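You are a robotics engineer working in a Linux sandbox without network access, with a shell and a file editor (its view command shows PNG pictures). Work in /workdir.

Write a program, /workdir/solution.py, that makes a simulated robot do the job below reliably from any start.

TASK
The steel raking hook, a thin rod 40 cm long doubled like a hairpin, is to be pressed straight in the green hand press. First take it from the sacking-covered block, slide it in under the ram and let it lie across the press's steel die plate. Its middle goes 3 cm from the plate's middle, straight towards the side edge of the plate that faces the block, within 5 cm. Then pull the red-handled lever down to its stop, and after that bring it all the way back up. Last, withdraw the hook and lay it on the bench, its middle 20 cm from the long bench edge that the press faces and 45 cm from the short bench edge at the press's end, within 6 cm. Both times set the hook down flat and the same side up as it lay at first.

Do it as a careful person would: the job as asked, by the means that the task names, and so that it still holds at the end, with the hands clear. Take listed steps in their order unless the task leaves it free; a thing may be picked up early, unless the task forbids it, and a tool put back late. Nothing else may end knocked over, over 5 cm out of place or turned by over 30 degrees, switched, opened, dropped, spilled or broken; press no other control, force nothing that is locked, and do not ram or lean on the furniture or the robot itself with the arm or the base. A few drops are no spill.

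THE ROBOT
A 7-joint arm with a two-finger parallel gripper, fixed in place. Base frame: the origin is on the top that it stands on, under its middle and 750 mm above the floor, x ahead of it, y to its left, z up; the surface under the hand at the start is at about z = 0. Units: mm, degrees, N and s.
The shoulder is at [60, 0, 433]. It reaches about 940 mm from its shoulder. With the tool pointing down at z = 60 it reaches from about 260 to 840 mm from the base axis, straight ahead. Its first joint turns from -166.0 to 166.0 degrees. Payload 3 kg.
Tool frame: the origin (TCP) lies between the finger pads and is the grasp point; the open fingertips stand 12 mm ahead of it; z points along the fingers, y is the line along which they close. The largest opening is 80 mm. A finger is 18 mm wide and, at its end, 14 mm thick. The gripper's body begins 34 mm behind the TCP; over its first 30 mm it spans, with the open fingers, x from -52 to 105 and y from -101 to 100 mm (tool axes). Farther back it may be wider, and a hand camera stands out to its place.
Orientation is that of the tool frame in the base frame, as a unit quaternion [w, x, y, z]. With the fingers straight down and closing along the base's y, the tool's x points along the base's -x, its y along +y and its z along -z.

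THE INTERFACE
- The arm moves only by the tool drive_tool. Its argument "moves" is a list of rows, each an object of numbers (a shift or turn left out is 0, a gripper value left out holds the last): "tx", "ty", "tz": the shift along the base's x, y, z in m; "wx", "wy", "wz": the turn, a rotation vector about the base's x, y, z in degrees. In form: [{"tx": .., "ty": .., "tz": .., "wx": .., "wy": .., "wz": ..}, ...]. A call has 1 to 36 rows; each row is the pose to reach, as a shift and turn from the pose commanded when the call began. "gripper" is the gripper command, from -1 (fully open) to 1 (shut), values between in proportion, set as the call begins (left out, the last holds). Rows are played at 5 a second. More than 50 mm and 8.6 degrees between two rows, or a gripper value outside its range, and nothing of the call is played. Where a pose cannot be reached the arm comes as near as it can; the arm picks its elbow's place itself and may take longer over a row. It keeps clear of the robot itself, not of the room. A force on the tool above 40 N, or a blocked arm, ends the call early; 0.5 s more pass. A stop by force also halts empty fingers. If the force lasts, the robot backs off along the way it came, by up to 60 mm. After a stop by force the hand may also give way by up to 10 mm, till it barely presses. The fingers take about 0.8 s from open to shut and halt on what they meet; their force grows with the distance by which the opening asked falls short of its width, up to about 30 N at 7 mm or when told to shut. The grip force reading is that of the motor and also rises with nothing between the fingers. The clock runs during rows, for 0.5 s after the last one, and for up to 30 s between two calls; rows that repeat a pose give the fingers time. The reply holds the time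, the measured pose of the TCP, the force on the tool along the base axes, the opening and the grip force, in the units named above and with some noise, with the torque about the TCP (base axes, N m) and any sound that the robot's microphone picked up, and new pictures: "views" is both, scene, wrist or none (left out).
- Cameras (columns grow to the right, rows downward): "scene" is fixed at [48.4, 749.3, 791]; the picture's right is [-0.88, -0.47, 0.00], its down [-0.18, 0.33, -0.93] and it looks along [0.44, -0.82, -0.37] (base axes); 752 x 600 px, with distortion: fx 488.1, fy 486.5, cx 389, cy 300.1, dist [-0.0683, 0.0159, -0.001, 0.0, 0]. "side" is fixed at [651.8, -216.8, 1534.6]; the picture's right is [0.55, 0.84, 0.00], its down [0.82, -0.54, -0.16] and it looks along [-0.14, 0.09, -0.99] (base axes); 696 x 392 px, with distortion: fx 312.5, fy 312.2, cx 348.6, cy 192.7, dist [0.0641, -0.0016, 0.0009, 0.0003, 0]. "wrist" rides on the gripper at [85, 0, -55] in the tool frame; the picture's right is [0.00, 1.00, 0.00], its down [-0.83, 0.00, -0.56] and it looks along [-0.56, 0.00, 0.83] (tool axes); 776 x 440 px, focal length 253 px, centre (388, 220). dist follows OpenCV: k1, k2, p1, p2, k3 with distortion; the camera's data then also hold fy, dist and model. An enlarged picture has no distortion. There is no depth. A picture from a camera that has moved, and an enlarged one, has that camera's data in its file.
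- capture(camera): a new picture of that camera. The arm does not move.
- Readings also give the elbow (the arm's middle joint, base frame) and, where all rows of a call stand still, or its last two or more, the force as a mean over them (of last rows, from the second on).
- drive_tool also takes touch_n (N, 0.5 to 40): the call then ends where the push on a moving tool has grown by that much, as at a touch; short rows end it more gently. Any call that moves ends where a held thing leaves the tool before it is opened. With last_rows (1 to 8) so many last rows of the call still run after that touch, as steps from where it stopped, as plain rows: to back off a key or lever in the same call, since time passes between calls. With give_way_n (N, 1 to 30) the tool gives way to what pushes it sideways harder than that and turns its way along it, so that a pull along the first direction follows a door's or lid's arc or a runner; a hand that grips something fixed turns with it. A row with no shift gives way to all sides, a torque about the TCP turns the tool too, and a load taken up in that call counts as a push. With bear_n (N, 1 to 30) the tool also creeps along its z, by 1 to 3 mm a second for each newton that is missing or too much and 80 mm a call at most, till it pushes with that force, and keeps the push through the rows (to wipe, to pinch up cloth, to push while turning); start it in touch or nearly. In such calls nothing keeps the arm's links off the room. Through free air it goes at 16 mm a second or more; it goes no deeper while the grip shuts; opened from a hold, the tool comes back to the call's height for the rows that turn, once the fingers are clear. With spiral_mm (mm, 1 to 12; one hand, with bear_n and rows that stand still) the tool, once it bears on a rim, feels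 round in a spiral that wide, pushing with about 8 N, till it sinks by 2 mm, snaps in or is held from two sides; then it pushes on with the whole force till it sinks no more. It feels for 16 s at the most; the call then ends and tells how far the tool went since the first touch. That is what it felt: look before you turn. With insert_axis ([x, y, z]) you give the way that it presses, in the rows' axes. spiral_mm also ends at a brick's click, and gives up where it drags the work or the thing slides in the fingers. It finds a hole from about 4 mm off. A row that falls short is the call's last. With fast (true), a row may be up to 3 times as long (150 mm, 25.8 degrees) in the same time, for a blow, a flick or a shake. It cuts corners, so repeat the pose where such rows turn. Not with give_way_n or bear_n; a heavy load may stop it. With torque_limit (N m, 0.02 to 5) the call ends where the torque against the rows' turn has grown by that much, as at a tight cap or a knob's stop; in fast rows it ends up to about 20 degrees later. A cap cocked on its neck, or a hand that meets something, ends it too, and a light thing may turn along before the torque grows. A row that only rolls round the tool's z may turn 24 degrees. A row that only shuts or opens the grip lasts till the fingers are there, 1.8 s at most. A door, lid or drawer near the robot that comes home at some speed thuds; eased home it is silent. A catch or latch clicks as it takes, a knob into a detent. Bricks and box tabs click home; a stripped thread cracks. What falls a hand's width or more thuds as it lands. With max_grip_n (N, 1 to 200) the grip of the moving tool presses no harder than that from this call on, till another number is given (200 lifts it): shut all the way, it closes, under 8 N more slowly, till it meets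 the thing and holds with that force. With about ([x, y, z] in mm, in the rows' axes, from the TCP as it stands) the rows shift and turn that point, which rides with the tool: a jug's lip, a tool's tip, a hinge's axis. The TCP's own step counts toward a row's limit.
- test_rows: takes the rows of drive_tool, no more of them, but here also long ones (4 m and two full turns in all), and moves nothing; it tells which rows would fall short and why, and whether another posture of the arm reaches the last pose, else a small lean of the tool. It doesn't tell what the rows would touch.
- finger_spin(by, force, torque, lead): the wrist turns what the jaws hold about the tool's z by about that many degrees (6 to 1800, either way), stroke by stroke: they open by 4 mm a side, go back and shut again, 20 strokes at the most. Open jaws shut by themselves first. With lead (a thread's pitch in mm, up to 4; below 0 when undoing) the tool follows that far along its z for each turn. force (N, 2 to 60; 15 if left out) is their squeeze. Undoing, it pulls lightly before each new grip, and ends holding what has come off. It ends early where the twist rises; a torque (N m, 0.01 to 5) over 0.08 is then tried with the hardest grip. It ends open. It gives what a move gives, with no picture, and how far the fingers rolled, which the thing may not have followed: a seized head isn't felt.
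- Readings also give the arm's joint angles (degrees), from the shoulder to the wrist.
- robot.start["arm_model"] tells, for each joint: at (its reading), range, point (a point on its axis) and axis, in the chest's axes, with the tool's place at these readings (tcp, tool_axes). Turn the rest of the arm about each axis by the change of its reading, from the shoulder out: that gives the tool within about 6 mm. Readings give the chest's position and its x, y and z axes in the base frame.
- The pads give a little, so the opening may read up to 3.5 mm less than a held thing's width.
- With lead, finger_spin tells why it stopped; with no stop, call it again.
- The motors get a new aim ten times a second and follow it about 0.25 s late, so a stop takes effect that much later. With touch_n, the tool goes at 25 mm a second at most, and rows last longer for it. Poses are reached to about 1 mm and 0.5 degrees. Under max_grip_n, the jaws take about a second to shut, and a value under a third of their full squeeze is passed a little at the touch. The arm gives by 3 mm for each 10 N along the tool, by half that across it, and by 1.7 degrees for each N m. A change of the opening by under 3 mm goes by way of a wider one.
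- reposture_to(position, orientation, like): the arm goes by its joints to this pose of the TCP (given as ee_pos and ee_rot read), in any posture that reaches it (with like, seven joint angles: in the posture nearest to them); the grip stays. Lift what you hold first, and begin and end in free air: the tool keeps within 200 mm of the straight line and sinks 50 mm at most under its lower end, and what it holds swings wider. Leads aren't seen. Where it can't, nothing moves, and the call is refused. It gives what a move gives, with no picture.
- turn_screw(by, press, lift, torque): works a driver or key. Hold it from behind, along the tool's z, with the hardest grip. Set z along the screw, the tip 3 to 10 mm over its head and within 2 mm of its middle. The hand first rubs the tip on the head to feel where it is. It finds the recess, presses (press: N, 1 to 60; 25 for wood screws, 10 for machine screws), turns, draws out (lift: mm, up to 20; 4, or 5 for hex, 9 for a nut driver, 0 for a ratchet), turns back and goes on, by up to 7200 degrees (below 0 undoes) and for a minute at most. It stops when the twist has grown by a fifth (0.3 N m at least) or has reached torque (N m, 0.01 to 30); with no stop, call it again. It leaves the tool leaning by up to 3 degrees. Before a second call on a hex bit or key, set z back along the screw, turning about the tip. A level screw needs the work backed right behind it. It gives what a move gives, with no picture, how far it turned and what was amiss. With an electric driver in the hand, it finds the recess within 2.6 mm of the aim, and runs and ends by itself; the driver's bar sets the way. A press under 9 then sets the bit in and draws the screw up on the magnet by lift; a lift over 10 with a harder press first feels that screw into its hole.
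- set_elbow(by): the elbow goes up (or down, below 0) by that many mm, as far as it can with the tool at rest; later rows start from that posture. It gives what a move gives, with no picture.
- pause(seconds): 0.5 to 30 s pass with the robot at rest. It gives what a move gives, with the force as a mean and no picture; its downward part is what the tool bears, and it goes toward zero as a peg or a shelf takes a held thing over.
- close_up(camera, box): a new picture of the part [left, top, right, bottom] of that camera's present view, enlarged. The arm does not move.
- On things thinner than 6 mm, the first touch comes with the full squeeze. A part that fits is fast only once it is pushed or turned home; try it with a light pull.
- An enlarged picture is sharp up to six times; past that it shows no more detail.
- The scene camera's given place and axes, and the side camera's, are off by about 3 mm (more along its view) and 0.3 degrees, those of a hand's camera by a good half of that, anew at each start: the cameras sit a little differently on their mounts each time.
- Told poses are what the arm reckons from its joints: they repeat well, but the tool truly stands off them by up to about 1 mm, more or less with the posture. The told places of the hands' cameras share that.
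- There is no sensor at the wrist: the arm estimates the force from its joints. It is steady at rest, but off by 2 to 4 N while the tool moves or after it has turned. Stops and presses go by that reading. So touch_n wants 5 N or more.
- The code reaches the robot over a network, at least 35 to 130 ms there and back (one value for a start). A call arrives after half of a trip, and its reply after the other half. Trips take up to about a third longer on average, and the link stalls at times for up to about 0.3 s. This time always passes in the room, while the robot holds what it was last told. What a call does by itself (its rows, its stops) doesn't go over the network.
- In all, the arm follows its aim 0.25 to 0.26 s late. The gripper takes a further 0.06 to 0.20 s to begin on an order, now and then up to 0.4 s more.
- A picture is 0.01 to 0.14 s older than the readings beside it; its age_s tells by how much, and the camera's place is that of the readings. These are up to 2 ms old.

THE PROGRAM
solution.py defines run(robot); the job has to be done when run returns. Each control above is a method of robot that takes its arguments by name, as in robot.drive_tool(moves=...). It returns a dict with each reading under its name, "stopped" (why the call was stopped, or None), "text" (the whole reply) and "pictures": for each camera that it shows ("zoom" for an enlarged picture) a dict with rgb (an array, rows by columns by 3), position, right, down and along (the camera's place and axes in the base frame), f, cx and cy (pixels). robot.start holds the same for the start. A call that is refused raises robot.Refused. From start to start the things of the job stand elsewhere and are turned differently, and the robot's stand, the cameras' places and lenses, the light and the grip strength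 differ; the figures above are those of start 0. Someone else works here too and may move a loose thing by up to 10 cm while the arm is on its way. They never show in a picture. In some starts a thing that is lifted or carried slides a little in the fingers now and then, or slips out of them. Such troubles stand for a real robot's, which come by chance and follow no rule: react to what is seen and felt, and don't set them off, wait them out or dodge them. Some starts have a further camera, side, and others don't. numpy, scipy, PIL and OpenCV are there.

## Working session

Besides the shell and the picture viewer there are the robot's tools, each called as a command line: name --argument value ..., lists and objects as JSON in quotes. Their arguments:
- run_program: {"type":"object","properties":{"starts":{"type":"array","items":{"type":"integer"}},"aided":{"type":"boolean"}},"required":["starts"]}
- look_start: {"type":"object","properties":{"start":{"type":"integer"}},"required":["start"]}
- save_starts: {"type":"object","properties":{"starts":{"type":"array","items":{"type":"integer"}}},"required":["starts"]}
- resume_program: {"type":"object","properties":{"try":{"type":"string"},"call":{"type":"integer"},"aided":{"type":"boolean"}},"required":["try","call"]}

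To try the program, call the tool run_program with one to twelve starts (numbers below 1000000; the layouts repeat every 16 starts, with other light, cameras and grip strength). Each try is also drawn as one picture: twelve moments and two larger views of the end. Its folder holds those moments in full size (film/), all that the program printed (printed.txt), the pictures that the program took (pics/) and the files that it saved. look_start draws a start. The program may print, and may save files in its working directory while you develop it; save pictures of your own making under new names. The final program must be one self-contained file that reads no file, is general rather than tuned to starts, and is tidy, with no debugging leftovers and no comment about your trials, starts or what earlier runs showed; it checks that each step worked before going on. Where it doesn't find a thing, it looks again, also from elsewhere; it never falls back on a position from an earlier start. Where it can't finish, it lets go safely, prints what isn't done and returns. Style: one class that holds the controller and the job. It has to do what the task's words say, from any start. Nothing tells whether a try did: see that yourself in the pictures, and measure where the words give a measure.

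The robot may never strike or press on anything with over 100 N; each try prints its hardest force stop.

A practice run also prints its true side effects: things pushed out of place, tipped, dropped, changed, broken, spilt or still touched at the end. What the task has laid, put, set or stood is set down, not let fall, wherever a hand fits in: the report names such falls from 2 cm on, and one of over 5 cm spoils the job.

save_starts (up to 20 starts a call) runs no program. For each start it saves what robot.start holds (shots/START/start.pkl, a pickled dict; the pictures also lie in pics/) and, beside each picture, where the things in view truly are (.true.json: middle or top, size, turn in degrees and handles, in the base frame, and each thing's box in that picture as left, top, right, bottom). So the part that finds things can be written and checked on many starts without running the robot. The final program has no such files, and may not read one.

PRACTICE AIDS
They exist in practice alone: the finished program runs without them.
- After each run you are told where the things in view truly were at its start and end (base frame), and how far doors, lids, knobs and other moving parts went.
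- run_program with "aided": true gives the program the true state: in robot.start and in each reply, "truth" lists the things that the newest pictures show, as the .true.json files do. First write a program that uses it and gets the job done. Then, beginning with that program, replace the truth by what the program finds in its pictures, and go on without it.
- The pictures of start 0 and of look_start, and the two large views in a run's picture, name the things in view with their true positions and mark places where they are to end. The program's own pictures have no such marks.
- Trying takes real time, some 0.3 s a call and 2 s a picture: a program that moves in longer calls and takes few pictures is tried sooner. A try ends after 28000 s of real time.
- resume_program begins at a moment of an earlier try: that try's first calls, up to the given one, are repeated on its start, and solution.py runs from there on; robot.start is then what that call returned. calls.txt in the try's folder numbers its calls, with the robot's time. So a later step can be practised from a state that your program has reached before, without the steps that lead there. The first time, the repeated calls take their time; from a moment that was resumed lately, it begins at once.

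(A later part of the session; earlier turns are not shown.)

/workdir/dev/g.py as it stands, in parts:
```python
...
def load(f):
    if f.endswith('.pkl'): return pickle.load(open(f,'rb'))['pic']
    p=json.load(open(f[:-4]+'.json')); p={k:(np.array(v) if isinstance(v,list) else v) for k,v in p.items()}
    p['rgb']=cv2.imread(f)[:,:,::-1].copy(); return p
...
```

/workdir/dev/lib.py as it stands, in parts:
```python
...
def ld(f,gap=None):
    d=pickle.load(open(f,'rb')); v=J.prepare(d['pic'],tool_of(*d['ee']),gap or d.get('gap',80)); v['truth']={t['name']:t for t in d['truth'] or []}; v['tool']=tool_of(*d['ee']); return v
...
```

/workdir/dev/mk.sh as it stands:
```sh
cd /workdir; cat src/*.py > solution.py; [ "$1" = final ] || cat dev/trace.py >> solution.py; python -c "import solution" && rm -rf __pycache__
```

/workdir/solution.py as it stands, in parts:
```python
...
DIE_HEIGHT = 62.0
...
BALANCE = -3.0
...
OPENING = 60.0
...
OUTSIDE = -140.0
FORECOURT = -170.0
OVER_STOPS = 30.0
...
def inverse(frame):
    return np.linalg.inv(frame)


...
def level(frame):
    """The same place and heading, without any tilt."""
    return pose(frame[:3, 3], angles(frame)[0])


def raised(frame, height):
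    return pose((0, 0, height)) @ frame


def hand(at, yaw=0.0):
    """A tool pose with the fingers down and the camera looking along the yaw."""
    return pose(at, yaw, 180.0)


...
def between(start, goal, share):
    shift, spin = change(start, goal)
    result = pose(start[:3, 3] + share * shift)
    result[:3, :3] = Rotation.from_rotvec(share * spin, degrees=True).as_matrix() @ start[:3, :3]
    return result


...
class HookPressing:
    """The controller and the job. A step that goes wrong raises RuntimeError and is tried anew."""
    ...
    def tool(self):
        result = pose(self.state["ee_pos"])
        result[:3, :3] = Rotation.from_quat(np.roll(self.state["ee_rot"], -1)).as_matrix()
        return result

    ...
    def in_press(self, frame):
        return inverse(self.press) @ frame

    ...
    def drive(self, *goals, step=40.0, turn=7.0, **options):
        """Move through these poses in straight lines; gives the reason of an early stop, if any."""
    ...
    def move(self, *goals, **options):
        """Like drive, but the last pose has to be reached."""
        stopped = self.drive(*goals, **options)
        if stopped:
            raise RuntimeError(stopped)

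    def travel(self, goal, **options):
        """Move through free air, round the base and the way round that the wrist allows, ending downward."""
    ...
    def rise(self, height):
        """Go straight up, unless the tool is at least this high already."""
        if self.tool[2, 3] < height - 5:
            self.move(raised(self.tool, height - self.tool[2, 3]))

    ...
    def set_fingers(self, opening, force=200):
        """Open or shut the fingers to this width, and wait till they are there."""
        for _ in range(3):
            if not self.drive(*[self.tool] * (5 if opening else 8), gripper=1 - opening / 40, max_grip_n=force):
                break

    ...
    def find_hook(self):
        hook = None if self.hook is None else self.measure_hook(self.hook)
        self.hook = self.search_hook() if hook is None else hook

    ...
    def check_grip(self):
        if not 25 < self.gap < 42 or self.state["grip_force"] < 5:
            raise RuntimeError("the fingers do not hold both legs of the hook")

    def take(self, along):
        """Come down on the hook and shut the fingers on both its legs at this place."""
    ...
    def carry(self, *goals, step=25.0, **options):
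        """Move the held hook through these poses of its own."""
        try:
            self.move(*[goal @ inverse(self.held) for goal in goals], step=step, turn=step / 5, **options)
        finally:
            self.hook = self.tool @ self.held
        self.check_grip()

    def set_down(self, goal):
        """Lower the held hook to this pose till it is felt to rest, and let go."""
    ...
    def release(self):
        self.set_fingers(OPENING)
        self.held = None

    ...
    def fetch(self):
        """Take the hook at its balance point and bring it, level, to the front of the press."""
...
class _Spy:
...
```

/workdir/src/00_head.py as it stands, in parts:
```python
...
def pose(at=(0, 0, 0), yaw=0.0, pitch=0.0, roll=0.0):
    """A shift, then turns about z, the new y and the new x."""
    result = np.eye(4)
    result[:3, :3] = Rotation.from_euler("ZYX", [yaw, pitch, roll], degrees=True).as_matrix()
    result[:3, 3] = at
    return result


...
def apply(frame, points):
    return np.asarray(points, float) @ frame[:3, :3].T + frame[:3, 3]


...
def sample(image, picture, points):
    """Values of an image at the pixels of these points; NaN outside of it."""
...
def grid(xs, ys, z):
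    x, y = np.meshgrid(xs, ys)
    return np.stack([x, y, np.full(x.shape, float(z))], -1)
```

View /workdir/pics/ends.png

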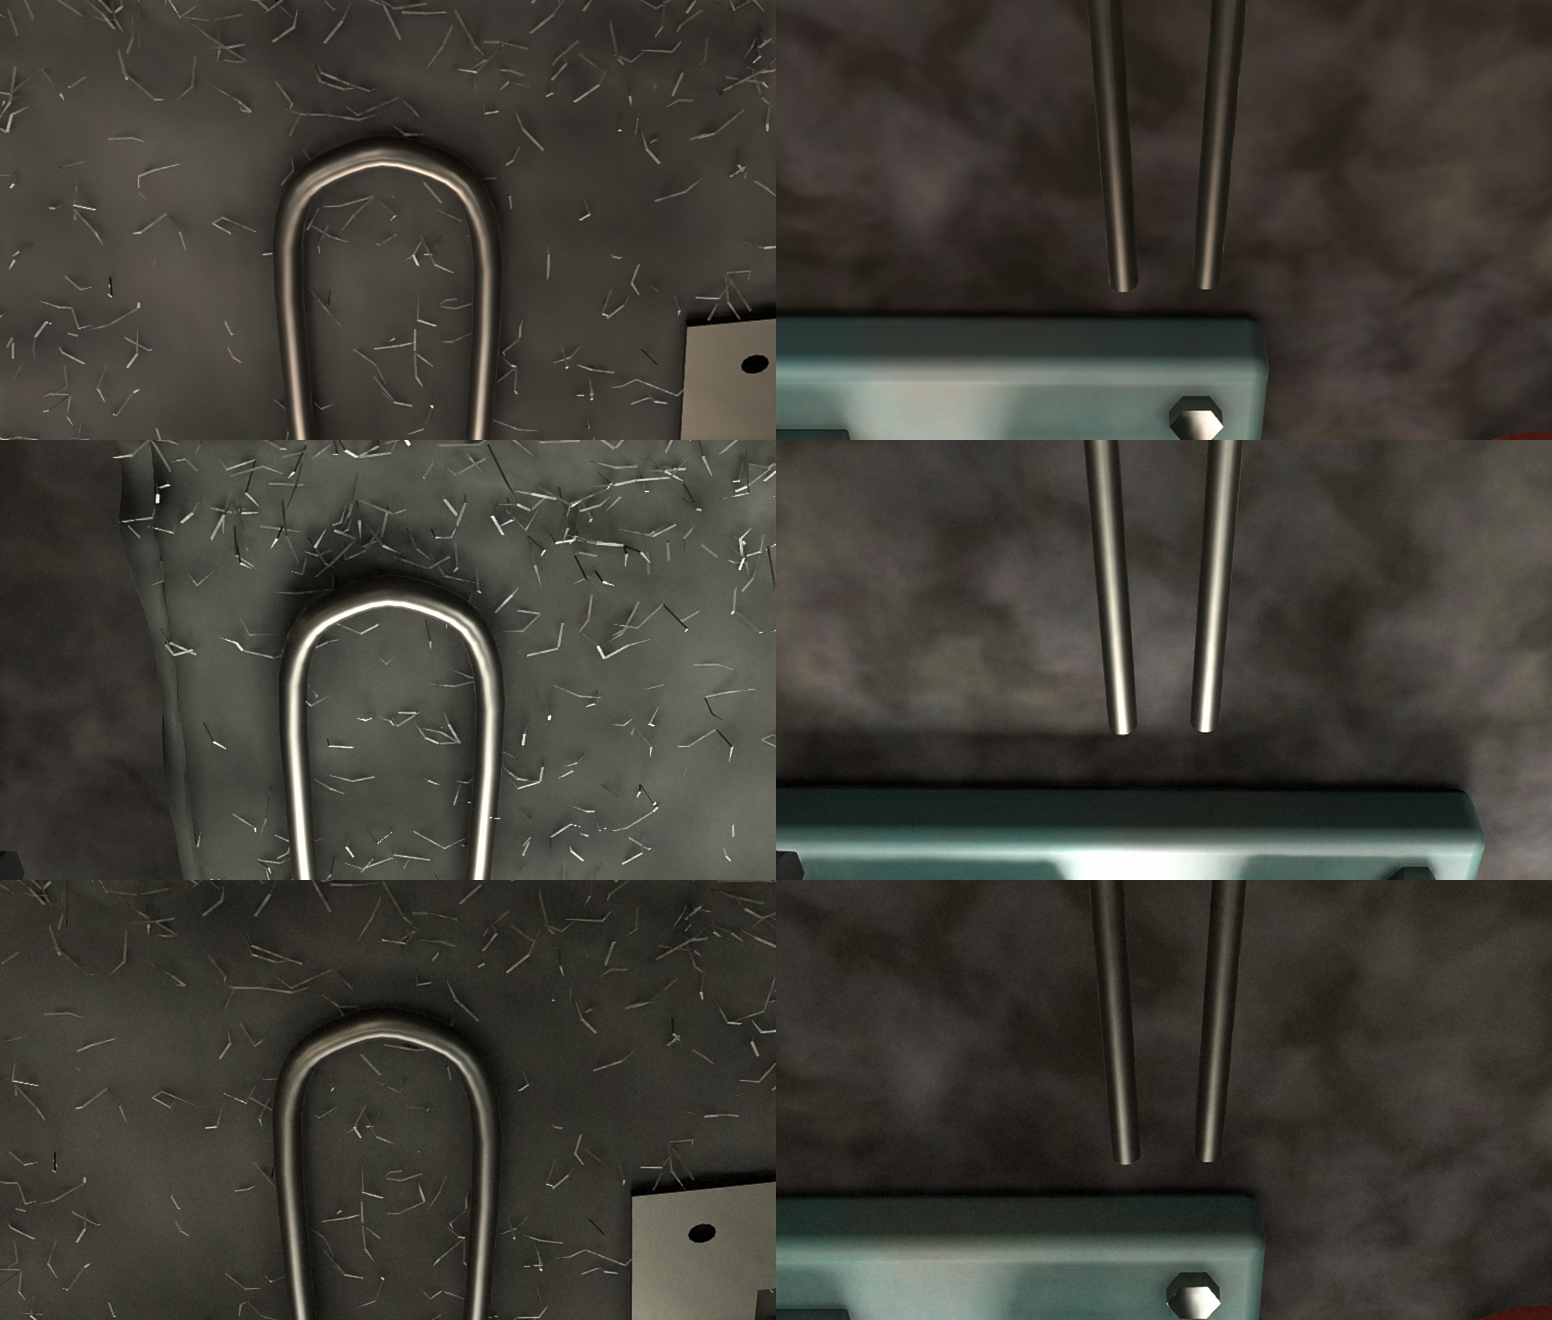

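```bash
cd /workdir; cat > dev/e11.py <<'E'
from lib import *
P=pose((799,-247,62),-45)
ims=[]
for f in ('runs/021_start30/v01.pkl','runs/021_start25/v02.pkl','runs/021_start30/v03.pkl'):
    v=ld(f)
    us=np.arange(-800,-250,1.0); bs=np.arange(450,-50,-1.0)
    im=sample(v['rgb'].astype(np.float32),v,apply(P,grid(us,bs,185-62)))
    im=np.nan_to_num(im); im=np.clip(im*1.8,0,255).astype(np.uint8)[:,:,::-1].copy()
    for u in range(-800,-250,50): cv2.line(im,(u+800,490),(u+800,500),(0,255,0)); cv2.putText(im,str(u),(u+800-15,485),0,0.35,(0,255,0))
    for b in range(0,450,50): cv2.line(im,(0,450-b),(10,450-b),(0,255,0)); cv2.putText(im,str(b),(12,450-b),0,0.35,(0,255,0))
    ims.append(im)
cv2.imwrite('pics/block.png',np.hstack(ims))
E
cd dev; python - <<'E'
import os; os.chdir('/workdir'); import sys; sys.path.insert(0,'dev'); exec(open('dev/e11.py').read())
E
cd ..; ls runs/021_start30/film; python - <<'E'
import json,glob
for s in sorted(glob.glob('/workdir/shots/*'),key=lambda x:int(x.split('/')[-1])):
    import numpy as np
    for f in glob.glob(s+'/pics/*scene.true.json'):
        d=json.load(open(f)); d=d if isinstance(d,list) else d.get('things',d)
        for t in d:
            if t['name']=='raking hook':
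                c=np.array(t['centre'][:2])-(799,-247); a=np.radians(-45)
                print(s.split('/')[-1], round(c[0]*np.cos(a)+c[1]*np.sin(a)), round(-c[0]*np.sin(a)+c[1]*np.cos(a)), t['yaw'])
E
```

```text
00_0s.png
01_7s.png
02_13s.png
03_18s.png
04_25s.png
05_32s.png
06_32s.png
07_38s.png
08_45s.png
09_50s.png
10_57s.png
11_59s.png
0 -504 127 -24.0
1 -503 200 -43.0
2 -553 127 -57.0
3 -510 120 -40.0
4 -564 80 -51.0
5 -595 87 -49.0
6 -518 100 -42.0
7 -518 100 -42.0
8 -519 66 -44.0
9 -503 193 -42.0
10 -504 129 -36.0
11 -518 100 -42.0
12 -574 99 -40.0
13 -544 156 -43.0
14 -518 100 -42.0
15 -536 160 -32.0
```

View /workdir/pics/block.png

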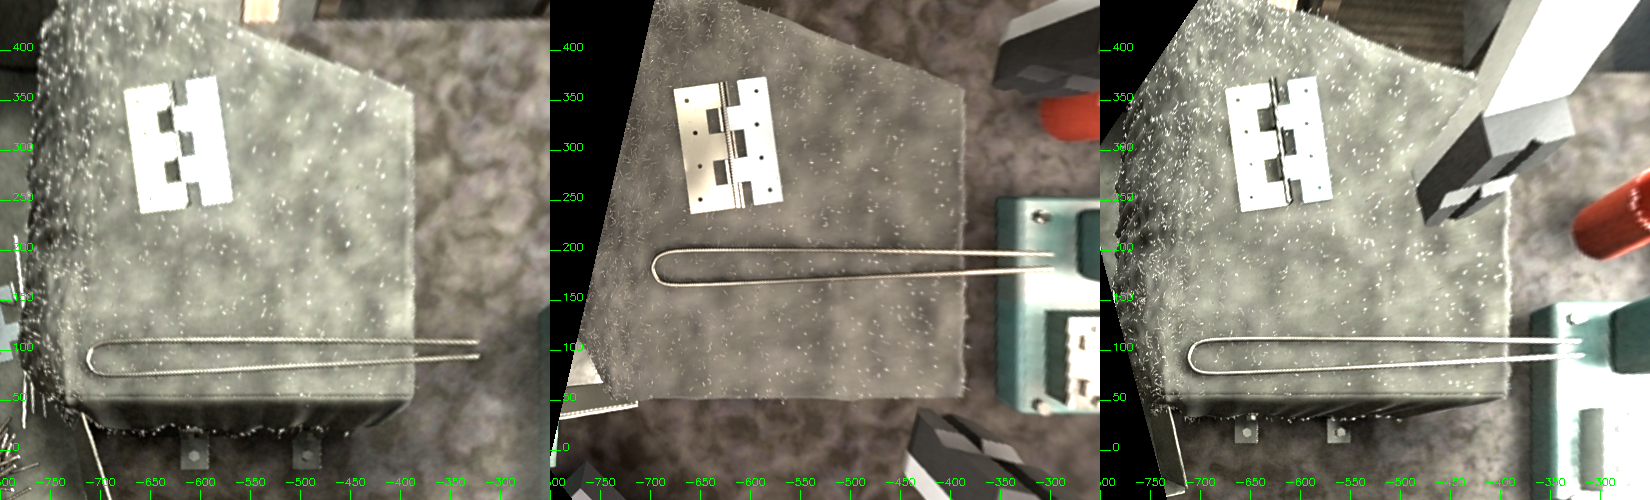

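```bash
cd /workdir; cat > dev/x_deep.py <<'E'

def run(robot):
    j = HookPressing(_Spy(robot))
    j.press = pose((799, -247, 62), -45); j.bench_goal = j.press @ pose((-100, -280, -59)); j.block_height = 188
    out = open("exp.txt", "w")
    def show(tag):
        r = robot.capture(camera="wrist")
        t = next((t for t in r.get("truth") or [] if t["name"] == "raking hook"), None)
        rel = None if t is None else apply(inverse(level(j.tool @ inverse(hand((0, 0, 0))))), t["centre"]).round(1)
        print(tag, j.state["t"], j.tool[:3, 3], j.gap, j.state["grip_force"], rel, t and (t["centre"], t["yaw"], t["tilt"], t["foot_top_z"]), file=out, flush=True)
    def go():
        j.find_hook()
        h = j.in_press(j.hook); b = max(h[1, 3], 110)
        j.travel(j.press @ hand((-340, b, h[2, 3] + 40)), gripper=1 - OPENING / 40)
        j.move(j.press @ hand((-340, b, h[2, 3] - 2)), touch_n=8)
        print(j.drive(j.press @ hand((-420, b, h[2, 3] - 2)), step=3, touch_n=6), j.in_press(j.tool)[:3, 3], j.state["force"], file=out)
        edge = j.in_press(j.tool)[0, 3] - 9
        j.move(j.press @ hand((edge + 14, b, h[2, 3] - 2)), j.press @ hand((edge + 14, b, h[2, 3] + 60)))
        j.take(BALANCE); show("tip")
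        goal = j.press @ pose((edge - 6, b, h[2, 3]))
        j.carry(raised(j.hook, 3), raised(goal, 3), step=12); show("slid")
        j.carry(raised(goal, 0.5), step=3); j.release(); show("down")
        grip = hand((6 + 9 + 3, 0, -2))
        j.move(raised(j.tool, 4), raised(goal @ grip, 16)); print(j.drive(goal @ grip, step=3, touch_n=8), file=out); show("at")
        j.set_fingers(0); j.check_grip(); j.held = inverse(j.tool) @ goal; j.hook = goal; show("deep")
        j.carry(raised(j.hook, 30), step=12); show("lifted")
        over = j.press @ pose((-310, FORECOURT, j.hook[2, 3] - DIE_HEIGHT))
        j.carry(between(j.hook, over, 0.5), over, j.press @ pose((OUTSIDE, FORECOURT, OVER_STOPS))); show("carried")
        for i in range(12):
            j.carry(j.press @ pose((-260, -170, 160)) if i % 2 else j.press @ pose((-100, -340, 30))); show("deep")
        j.carry(raised(j.bench_goal, 35)); j.set_down(j.bench_goal)
        j.rise(200); j.find_hook(); j.fetch(); show("tip")
        for i in range(12):
            j.carry(j.press @ pose((-260, -170, 160)) if i % 2 else j.press @ pose((-100, -340, 30))); show("tip")
        j.carry(raised(j.bench_goal, 35)); j.set_down(j.bench_goal)
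    try:
        go()
    except RuntimeError as e:
        print("error", e, file=out)
    show("end")
    j.release(); j.rise(350); show("up")
E
sh dev/mk.sh; cat dev/x_deep.py >> solution.py
```

```text
(no output)
```

run_program --starts '[25,30,17]' --aided true

```text
start 25: the program ran to its end; ended at 104 s after 68 calls; force stops 0; side effects: none; picture: runs/022_start25/film.png
truly, at the start (base frame, mm): raking hook middle [580.0, 245.0, 188.0], turned -42.0 degrees; press die top [799.0, -247.0, 62.0], turned -45.0 degrees; press lever middle [929.0, -211.0, 456.0], turned to -0.0 degrees (shut 0.0, open 85.0); bench's press end top [516.0, -474.0, 0.0], turned -45.0 degrees
truly, at the end (base frame, mm): raking hook middle [531.0, -372.0, 3.0], turned -43.0 degrees; press die top [799.0, -247.0, 62.0], turned -45.0 degrees; press lever middle [929.0, -211.0, 456.0], turned to -0.0 degrees (shut 0.0, open 85.0); bench's press end top [516.0, -474.0, 0.0], turned -45.0 degrees; press ram middle [799.0, -247.0, 281.0], slid to -0.0 (shut 0.0, open 86.0)
truly, parts that move: press lever turns from 0 (shut) to 85 (open) degrees: -0 at the start, -0 to -0 on the way, -0 at the end; press ram slides from 0 (shut) to 86 (open) mm: -0 at the start, -0 to -0 on the way, -0 at the end

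start 30: the program ran to its end; ended at 50 s after 31 calls; force stops 0; side effects: none; picture: runs/022_start30/film.png
truly, at the start (base frame, mm): raking hook middle [503.0, 190.0, 188.0], turned -42.0 degrees; press die top [799.0, -247.0, 62.0], turned -45.0 degrees; press lever middle [929.0, -211.0, 456.0], turned to -0.0 degrees (shut 0.0, open 85.0); bench's press end top [516.0, -474.0, 0.0], turned -45.0 degrees
truly, at the end (base frame, mm): raking hook middle [606.0, 108.0, 188.0], turned -44.0 degrees; press die top [799.0, -247.0, 62.0], turned -45.0 degrees; press lever middle [929.0, -211.0, 456.0], turned to -0.0 degrees (shut 0.0, open 85.0); bench's press end top [516.0, -474.0, 0.0], turned -45.0 degrees; laid set's two-tab leaf middle [591.0, 396.0, 188.0], turned 53.0 degrees; laid set's pin middle [575.0, 408.0, 189.0], turned 53.0 degrees; laid set's three-tab leaf middle [560.0, 420.0, 188.0], turned -127.0 degrees; press ram middle [799.0, -247.0, 281.0], slid to -0.0 (shut 0.0, open 86.0)
truly, parts that move: press lever turns from 0 (shut) to 85 (open) degrees: -0 at the start, -0 to -0 on the way, -0 at the end; press ram slides from 0 (shut) to 86 (open) mm: -0 at the start, -0 to -0 on the way, -0 at the end

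start 17: the program ran to its end; ended at 99 s after 67 calls; force stops 0; side effects: none; picture: runs/022_start17/film.png
truly, at the start (base frame, mm): raking hook middle [585.0, 250.0, 188.0], turned -43.0 degrees; press die top [799.0, -247.0, 62.0], turned -45.0 degrees; press lever middle [929.0, -211.0, 456.0], turned to -0.0 degrees (shut 0.0, open 85.0); bench's press end top [516.0, -474.0, 0.0], turned -45.0 degrees
truly, at the end (base frame, mm): raking hook middle [530.0, -367.0, 3.0], turned -43.0 degrees; press die top [799.0, -247.0, 62.0], turned -45.0 degrees; press lever middle [929.0, -211.0, 456.0], turned to -0.0 degrees (shut 0.0, open 85.0); bench's press end top [516.0, -474.0, 0.0], turned -45.0 degrees; press ram middle [799.0, -247.0, 281.0], slid to -0.0 (shut 0.0, open 86.0)
truly, parts that move: press lever turns from 0 (shut) to 85 (open) degrees: -0 at the start, -0 to -0 on the way, -0 at the end; press ram slides from 0 (shut) to 86 (open) mm: -0 at the start, -0 to -0 on the way, -0 at the end; hinge's free leaf turns from 178 (shut) to 0 (open) degrees: -0 at the start, -0 to -0 on the way, -0 at the end
```

```bash
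cd /workdir; for s in 25 30 17; do echo == $s; cat runs/022_start$s/exp.txt | cut -c1-170; done
```

```text
== 25
stopped in row 14: the force on the tool changed by as much as was asked; the commanded pose now lies on the row's line, as far along as the tool got [-372.4  187.3  124.
tip 40.4 [572.9 245.1 198.6] 31.9 24.5 [  5.2   4.9 -10.6] ([580.0, 245.0, 188.0], -42.0, 0, [184.0, 191.0])
slid 43.3 [655.2 161.7 200.2] 31.9 23.9 [  5.3   4.3 -11.2] ([662.0, 161.0, 189.0], -44.0, 0, [185.0, 193.0])
down 46.2 [655.6 161.8 197.8] 59.9 0.2 [ 4.4  4.7 -9.8] ([662.0, 162.0, 188.0], -44.0, 0, [184.0, 191.0])
None
at 49.1 [670.2 146.8 186.3] 59.9 0.1 [-16.6   4.9   1.7] ([662.0, 162.0, 188.0], -44.0, 0, [184.0, 191.0])
deep 52.0 [670.2 146.9 186.4] 30.8 23.8 [-16.5   4.8   1.6] ([662.0, 162.0, 188.0], -44.0, 0, [184.0, 191.0])
lifted 53.3 [670.1 146.9 216.3] 30.8 24.4 [-15.7   4.2   1.7] ([662.0, 161.0, 218.0], -44.0, 0, [214.0, 221.0])
carried 59.0 [ 592.9 -281.2   89.4] 30.8 24.5 [-17.    4.4   1.6] ([584.0, -266.0, 91.0], -43.0, 0, [87.0, 95.0])
deep 61.1 [ 499.8 -428.8   90.2] 30.8 23.9 [-16.7   4.1   0.8] ([491.0, -414.0, 91.0], -44.0, 0, [87.0, 96.0])
deep 64.0 [ 507.6 -196.5  220.1] 30.8 23.7 [-16.3   4.1   1.9] ([499.0, -182.0, 222.0], -43.0, 0, [217.0, 226.0])
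deep 66.9 [ 500.5 -428.8   90.4] 30.8 24.4 [-16.5   4.4   1.6] ([492.0, -414.0, 92.0], -43.0, 0, [89.0, 95.0])
deep 69.8 [ 507.4 -195.5  219.8] 30.8 24.7 [-16.2   4.3   1.2] ([499.0, -181.0, 221.0], -43.0, 0, [217.0, 226.0])
deep 72.7 [ 500.7 -430.4   90.1] 30.8 24.4 [-16.3   4.    0.9] ([492.0, -416.0, 91.0], -44.0, 0, [87.0, 96.0])
deep 75.6 [ 507.  -196.3  220.1] 30.8 24.2 [-16.5   3.7   0.9] ([498.0, -182.0, 221.0], -43.0, 0, [217.0, 226.0])
deep 78.6 [ 500.1 -429.2   90.2] 30.8 24.7 [-17.2   4.3   1.8] ([491.0, -414.0, 92.0], -43.0, 1, [87.0, 96.0])
deep 81.5 [ 507.5 -195.2  220.3] 30.8 24.3 [-16.1   4.    1.7] ([499.0, -181.0, 222.0], -43.0, 1, [217.0, 227.0])
deep 84.4 [ 500.3 -430.5   89.7] 30.6 23.9 [-19.    4.4   0.3] ([490.0, -414.0, 90.0], -43.0, 6, [66.0, 114.0])
deep 87.3 [ 507.1 -195.9  220.8] 30.6 24.2 [-19.1   4.7   0.2] ([497.0, -179.0, 221.0], -43.0, 7, [195.0, 247.0])
deep 90.2 [ 500.8 -429.4   90. ] 30.6 24.7 [-19.2   3.9   0. ] ([490.0, -413.0, 90.0], -43.0, 7, [63.0, 117.0])
deep 93.1 [ 507.3 -195.5  219.5] 30.6 23.5 [-18.3   5.    0.5] ([498.0, -179.0, 220.0], -43.0, 6, [194.0, 245.0])
error something is in the way under the hook
end 99.1 [ 542.6 -387.3   13.6] 30.6 23.6 [-19.    3.9   0.4] ([532.0, -371.0, 14.0], -43.0, 3, [0.0, 28.0])
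up 103.6 [ 542.3 -386.7  350.4] 59.5 0.1 [ -18.4    2.4 -347.4] ([531.0, -372.0, 3.0], -43.0, 0, [-1.0, 6.0])
== 30
stopped in row 13: the force on the tool changed by as much as was asked; the commanded pose now lies on the row's line, as far along as the tool got [-371.7  110.3  120.
tip 38.3 [498.1 191.1 197.5] 31.7 32.5 [ 3.7  4.7 -9.5] ([504.0, 192.0, 188.0], -42.0, 0, [184.0, 191.0])
slid 41.6 [601.9 105.8 198.8] 31.7 31.9 [  1.3   4.5 -10.8] ([606.0, 108.0, 188.0], -44.0, 0, [184.0, 191.0])
down 45.6 [602.  105.3 198.8] 59.6 0.1 [  0.9   4.7 -10.8] ([606.0, 108.0, 188.0], -44.0, 0, [184.0, 191.0])
error the arm does not reach its goal
end 46.7 [614.5  92.3 192. ] 59.6 0.1 [-17.1   5.   -4. ] ([606.0, 108.0, 188.0], -44.0, 0, [184.0, 191.0])
up 50.1 [612.6  94.  349.4] 59.6 0.1 [ -14.6    5.1 -161.4] ([606.0, 108.0, 188.0], -44.0, 0, [184.0, 191.0])
== 17
stopped in row 13: the force on the tool changed by as much as was asked; the commanded pose now lies on the row's line, as far along as the tool got [-372.1  193.2  123.
tip 37.4 [579.8 247.7 197.5] 31.9 21.0 [ 2.8  4.6 -9.5] ([585.0, 249.0, 188.0], -43.0, 0, [184.0, 191.0])
slid 40.2 [660.3 165.4 200. ] 31.9 20.7 [  2.2   4.5 -10. ] ([665.0, 167.0, 190.0], -43.0, 1, [185.0, 194.0])
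down 43.0 [660.6 166.6 197.5] 59.9 0.0 [ 2.8  4.8 -9.5] ([666.0, 168.0, 188.0], -43.0, 0, [184.0, 191.0])
None
at 45.9 [676.1 151.4 186.1] 59.9 0.0 [-18.9   4.6   1.9] ([666.0, 168.0, 188.0], -43.0, 0, [184.0, 191.0])
deep 48.7 [675.9 151.3 186. ] 30.5 21.1 [-19.5   4.1   2. ] ([665.0, 168.0, 188.0], -43.0, 0, [184.0, 191.0])
lifted 50.1 [675.6 151.2 215.7] 30.5 20.7 [-19.4   4.4   1.3] ([665.0, 168.0, 217.0], -43.0, 0, [214.0, 221.0])
carried 55.7 [ 593.5 -280.9   89.8] 30.5 21.2 [-20.8   4.6   0.2] ([582.0, -263.0, 90.0], -43.0, 8, [59.0, 121.0])
deep 57.7 [ 500.5 -429.3   90.7] 30.5 20.5 [-21.8   4.2   0.3] ([488.0, -411.0, 91.0], -43.0, 8, [60.0, 122.0])
deep 60.5 [ 508.  -195.7  219.7] 30.5 21.0 [-21.    4.1   0.3] ([496.0, -178.0, 220.0], -43.0, 8, [188.0, 251.0])
deep 63.4 [ 501.4 -429.6   89.7] 30.5 20.9 [-21.2   5.2   0.3] ([490.0, -411.0, 90.0], -43.0, 8, [57.0, 122.0])
deep 66.4 [ 508.2 -196.5  220.1] 30.5 21.1 [-21.7   4.3  -0.1] ([496.0, -178.0, 220.0], -43.0, 9, [187.0, 253.0])
deep 69.2 [ 501.5 -430.1   90.3] 30.5 20.8 [-21.6   4.1  -0.3] ([489.0, -412.0, 90.0], -43.0, 9, [57.0, 123.0])
deep 72.0 [ 507.5 -194.9  220.3] 30.2 20.9 [-22.9   4.   -2.3] ([494.0, -176.0, 218.0], -43.0, 15, [163.0, 273.0])
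deep 74.9 [ 501.3 -429.7   90.3] 30.2 21.1 [-23.3   4.5  -2.3] ([488.0, -410.0, 88.0], -43.0, 15, [32.0, 144.0])
deep 77.7 [ 508.4 -195.8  220.3] 30.2 21.0 [-23.5   4.5  -2.3] ([495.0, -176.0, 218.0], -43.0, 15, [162.0, 273.0])
deep 80.5 [ 501.8 -429.8   89.2] 30.2 20.9 [-23.1   4.9  -2.2] ([489.0, -410.0, 87.0], -43.0, 15, [32.0, 142.0])
deep 83.4 [ 508.  -196.2  220.3] 30.2 20.9 [-22.8   4.4  -2.3] ([495.0, -177.0, 218.0], -43.0, 15, [163.0, 273.0])
deep 86.2 [ 501.2 -429.2   90.1] 30.2 20.7 [-22.9   4.3  -2.1] ([488.0, -410.0, 88.0], -43.0, 16, [31.0, 145.0])
deep 89.0 [ 508.3 -196.1  220.4] 30.2 21.5 [-22.9   4.1  -2.4] ([495.0, -177.0, 218.0], -43.0, 15, [162.0, 274.0])
error something is in the way under the hook
end 94.9 [ 543.7 -386.7   12.5] 30.2 21.0 [-23.6   4.4   0.5] ([530.0, -367.0, 13.0], -43.0, 3, [-1.0, 27.0])
up 99.2 [ 543.3 -386.8  350.6] 60.2 0.0 [ -23.4    4.8 -347.6] ([530.0, -367.0, 3.0], -43.0, 0, [-1.0, 6.0])
```

```bash
cd /workdir; cat > dev/e12.py <<'E'
import sys,re; sys.path.insert(0,'dev')
from lib import *
P=pose((799,-247,62),-45)
ims=[]
for d in sorted(glob.glob('runs/01[56]_start*')):
    L=open(d+'/trace.txt').read().split('\n')
    i=next(k for k,l in enumerate(L) if 'merge_hook' in l)
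    vs=[re.search(r'v\d\d',l).group() for l in L[:i] if re.search(r' v\d\d look',l)][-2:]
    six=np.array(re.search(r'\[(.*?)\]',L[i]).group(1).split(),float)
    views=[ld(f'{d}/{v}.pkl') for v in vs]
    h=inverse(P)@pose(six[:3],six[3])
    us=np.arange(-760,-260,2.0); bs=np.arange(400,-100,-2.0)
    plans=[sample(v['grey'],v,apply(P,grid(us,bs,h[2,3]-3))) for v in views]
    a,b=(np.tanh(50*np.nan_to_num(cv2.GaussianBlur(p,(9,9),1.8)-cv2.GaussianBlur(p,(17,17),5))) for p in plans)
    k=(21,21)
    c=cv2.blur(a*b,k)/np.sqrt(cv2.blur(a*a,k)*cv2.blur(b*b,k)+1e-4)
    g=np.nan_to_num(plans[0],nan=3.5); g=(g-g.mean())*120+128
    ims.append(np.vstack([np.clip(g,0,255),np.clip(c*255,0,255)]).astype(np.uint8))
    r=[]
    for outward,span in ((-90,(-80,80)),(0,(0,100))):
        dist=np.arange(-60,300,2.0); al=np.arange(*span,2.0)
        F=P@pose((h[0,3],h[1,3],h[2,3]-3),outward)
        pl=[sample(v['grey'],v,apply(F,grid(dist,al,0))) for v in views]
        a,b=(np.tanh(50*np.nan_to_num(cv2.GaussianBlur(p,(9,9),1.8)-cv2.GaussianBlur(p,(17,17),5))) for p in pl)
        alike=(a*b).mean(0)/np.sqrt((a*a).mean(0)*(b*b).mean(0)+1e-4)
        e=dist[np.cumsum(alike-0.45).argmax()]
        r.append((h[1,3]-e) if outward else h[0,3]+e); r.append(np.cumsum(alike-0.45).max())
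    print(d,h[:3,3],np.round(r,1))
ims+= [0*ims[0]]*(-len(ims)%8)
cv2.imwrite('pics/corr.png',np.vstack([np.hstack(ims[i:i+8]) for i in range(0,len(ims),8)]))
E
python dev/e12.py
```

```text
runs/015_start24 [-521.14   64.77  128.2 ] [  98.8    4.6 -563.1    2.2]Traceback (most recent call last):
  File "/workdir/dev/e12.py", line 7, in <module>
    i=next(k for k,l in enumerate(L) if 'merge_hook' in l)
StopIteration
```

View /workdir/pics/corr.png

```text
The path /workdir/pics/corr.png does not exist. Please provide a valid path.
```

```bash
cd /workdir; sed -i "s#glob.glob('runs/01\[56\]_start\*')#glob.glob('runs/01[234]_start*')+glob.glob('runs/016_start*')+glob.glob('runs/022_start*')#" dev/e12.py; sed -i "s#    i=next(k for k,l in enumerate(L) if 'merge_hook' in l)#    i=next((k for k,l in enumerate(L) if 'merge_hook' in l),None)\n    if i is None: continue#" dev/e12.py; python dev/e12.py
```

```text
runs/012_start17 [-502.75  194.45  125.2 ] [  40.5   17.2 -382.8    6.7]
runs/012_start20 [-564.27   76.23  121.5 ] [ 136.2    0.1 -564.3    1.3]
runs/013_start17 [-502.68  194.24  125.2 ] [  22.2   15.5 -476.7    5.3]
runs/013_start20 [-564.7    76.08  120.9 ] [ 136.1   -0.3 -588.7    1. ]
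runs/016_start24 [-521.21   64.98  127.8 ] [  97.     5.6 -559.2    2.7]
runs/016_start25 [-505.51  188.02  126.1 ] [  52.    17.7 -477.5   11.2]
runs/016_start26 [-503.81  126.22  126.8 ] [ 154.2    4.3 -421.8    6.3]
runs/016_start27 [-518.03   94.61  126.8 ] [ 118.6    5.9 -374.    11.5]
runs/016_start28 [-573.96   93.13  125.7 ] [ 117.1    7.4 -350.    12.9]
runs/016_start29 [-546.31  150.19  126.1 ] [  54.2   14.9 -400.3    9.1]
runs/016_start30 [-520.01   97.72  122.9 ] [ 123.7    4.3 -376.     6.3]
runs/022_start17 [-502.54  194.24  125.9 ] [  52.2   13.6 -458.5    4.5]
runs/022_start25 [-505.51  187.6   126.3 ] [  53.6   13.1 -479.5    6.9]
runs/022_start30 [-520.15   97.44  122.7 ] [ 121.4    5.5 -374.1    7.9]
```

View /workdir/pics/corr.png

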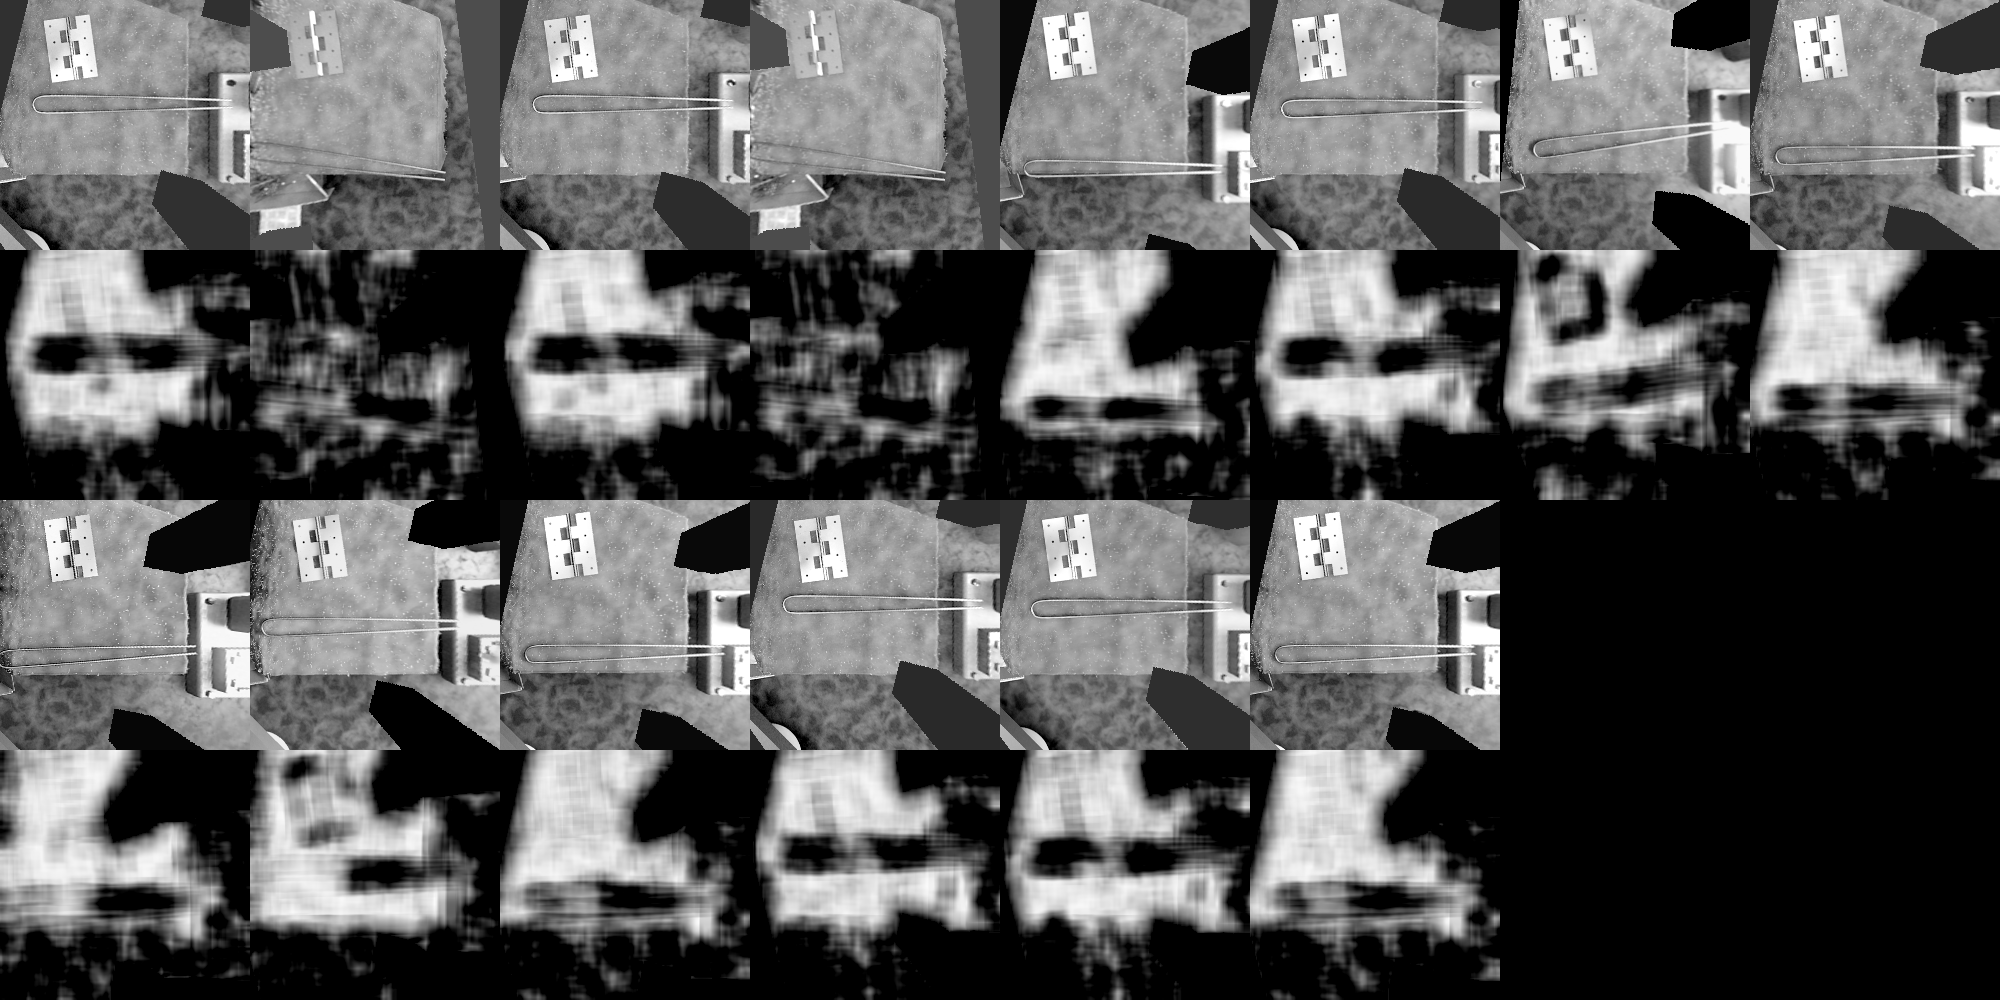

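```bash
cd /workdir; cat > dev/e13.py <<'E'
import sys,re; sys.path.insert(0,'dev')
from lib import *
import os
P=pose((799,-247,62),-45)
ims=[]
for d in sorted(glob.glob('runs/0*_start*')):
    if not os.path.exists(d+'/trace.txt'): continue
    L=open(d+'/trace.txt').read().split('\n')
    i=next((k for k,l in enumerate(L) if 'merge_hook' in l),None)
    if i is None: continue
    vs=[re.search(r'v\d\d',l).group() for l in L[:i] if re.search(r' v\d\d look',l)][-2:]
    six=np.array(re.search(r'\[(.*?)\]',L[i]).group(1).split(),float)
    if six[2]<150: continue
    views=[ld(f'{d}/{v}.pkl') for v in vs]
    h=inverse(P)@pose(six[:3],six[3])
    ys=np.arange(-200,100,2.0); xs=np.arange(-80,80,2.0)
    F=P@pose((h[0,3],h[1,3],h[2,3]-3))
    steps=[]
    for v in views:
        pl=sample(v['colour'],v,apply(F,grid(xs,ys,0)))
        import warnings; warnings.simplefilter('ignore')
        prof=np.nanmedian(pl,1)
        from scipy.ndimage import median_filter
        prof=median_filter(prof,(9,1),mode='nearest')
        st=np.nan_to_num(prof[6:]-prof[:-6])
        steps.append(np.abs(st.mean(1))+3*st.std(1))
    s=np.convolve(np.minimum(*steps),np.ones(5)/5,'same'); y=ys[3:-3]+h[1,3]
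    k=s.argmax(); other=s[np.abs(y-y[k])>20].max()
    print(d,h[:3,3].round(), round(y[k]), round(s[k],3), round(other,3), [round(float(q[k]),2) for q in steps])
    ims.append(np.vstack([np.nan_to_num(sample(v['rgb'].astype(np.float32),v,apply(F,grid(xs,ys[::-1],0))))[:,:,::-1]*1.5 for v in views]).clip(0,255).astype(np.uint8))
ims+= [0*ims[0]]*(-len(ims)%18)
cv2.imwrite('pics/corr.png',np.vstack([np.hstack(ims[i:i+18]) for i in range(0,len(ims),18)]))
E
python dev/e13.py
```

```text
runs/009_start0 [-504.  122.  122.] 52 0.47 0.085 [0.57, 0.55]
runs/010_start0 [-504.  122.  122.] 52 0.478 0.094 [0.57, 0.55]
runs/011_start17 [-503.  194.  126.] 50 0.459 0.098 [0.56, 0.48]
runs/011_start18 [-556.  125.  124.] 55 0.445 0.086 [0.51, 0.61]
runs/011_start19 [-512.  117.  125.] 53 0.597 0.086 [0.63, 0.99]
runs/011_start20 [-565.   74.  126.] 50 0.473 0.07 [0.52, 0.61]
runs/011_start21 [-594.   82.  123.] 52 0.443 0.088 [0.53, 0.65]
runs/011_start22 [-523.   92.  123.] 48 0.425 0.105 [0.48, 0.53]
runs/011_start23 [-520.   95.  123.] 51 0.419 0.08 [0.41, 0.81]
runs/011_start24 [-521.   65.  128.] 51 0.506 0.094 [0.57, 0.98]
runs/012_start17 [-503.  194.  125.] 50 0.461 0.114 [0.56, 0.5]
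runs/012_start20 [-564.   76.  122.] 50 0.535 0.151 [0.75, 0.59]
runs/013_start17 [-503.  194.  125.] 50 0.467 0.086 [0.57, 0.5]
runs/013_start20 [-565.   76.  121.] 50 0.551 0.175 [0.8, 0.64]
runs/015_start24 [-521.   65.  128.] 51 0.528 0.079 [0.6, 0.97]
runs/015_start26 [-504.  126.  127.] 54 0.387 0.065 [0.43, 0.83]
runs/015_start31 [-534.  156.  125.] 54 0.443 0.065 [0.49, 0.9]
runs/016_start24 [-521.   65.  128.] 51 0.524 0.093 [0.6, 0.91]
runs/016_start25 [-506.  188.  126.] 50 0.451 0.137 [0.55, 0.5]
runs/016_start26 [-504.  126.  127.] 54 0.385 0.061 [0.42, 0.87]
runs/016_start27 [-518.   95.  127.] 51 0.408 0.093 [0.41, 0.83]
runs/016_start28 [-574.   93.  126.] 51 0.492 0.115 [0.55, 0.86]
runs/016_start29 [-546.  150.  126.] 50 0.635 0.109 [0.71, 1.01]
runs/016_start30 [-520.   98.  123.] 54 0.542 0.097 [0.53, 1.12]
runs/019_start25 [-506.  188.  126.] 52 0.44 0.105 [0.54, 0.52]
runs/020_start27 [-518.   95.  126.] 51 0.428 0.078 [0.42, 0.78]
runs/021_start17 [-502.  194.  126.] 50 0.474 0.101 [0.52, 0.55]
runs/021_start25 [-506.  188.  126.] 50 0.423 0.125 [0.53, 0.48]
runs/021_start30 [-520.   98.  122.] 54 0.538 0.098 [0.55, 1.11]
runs/022_start17 [-503.  194.  126.] 50 0.458 0.111 [0.5, 0.54]
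runs/022_start25 [-506.  188.  126.] 52 0.448 0.12 [0.51, 0.53]
runs/022_start30 [-520.   97.  123.] 53 0.562 0.108 [0.56, 1.11]
```

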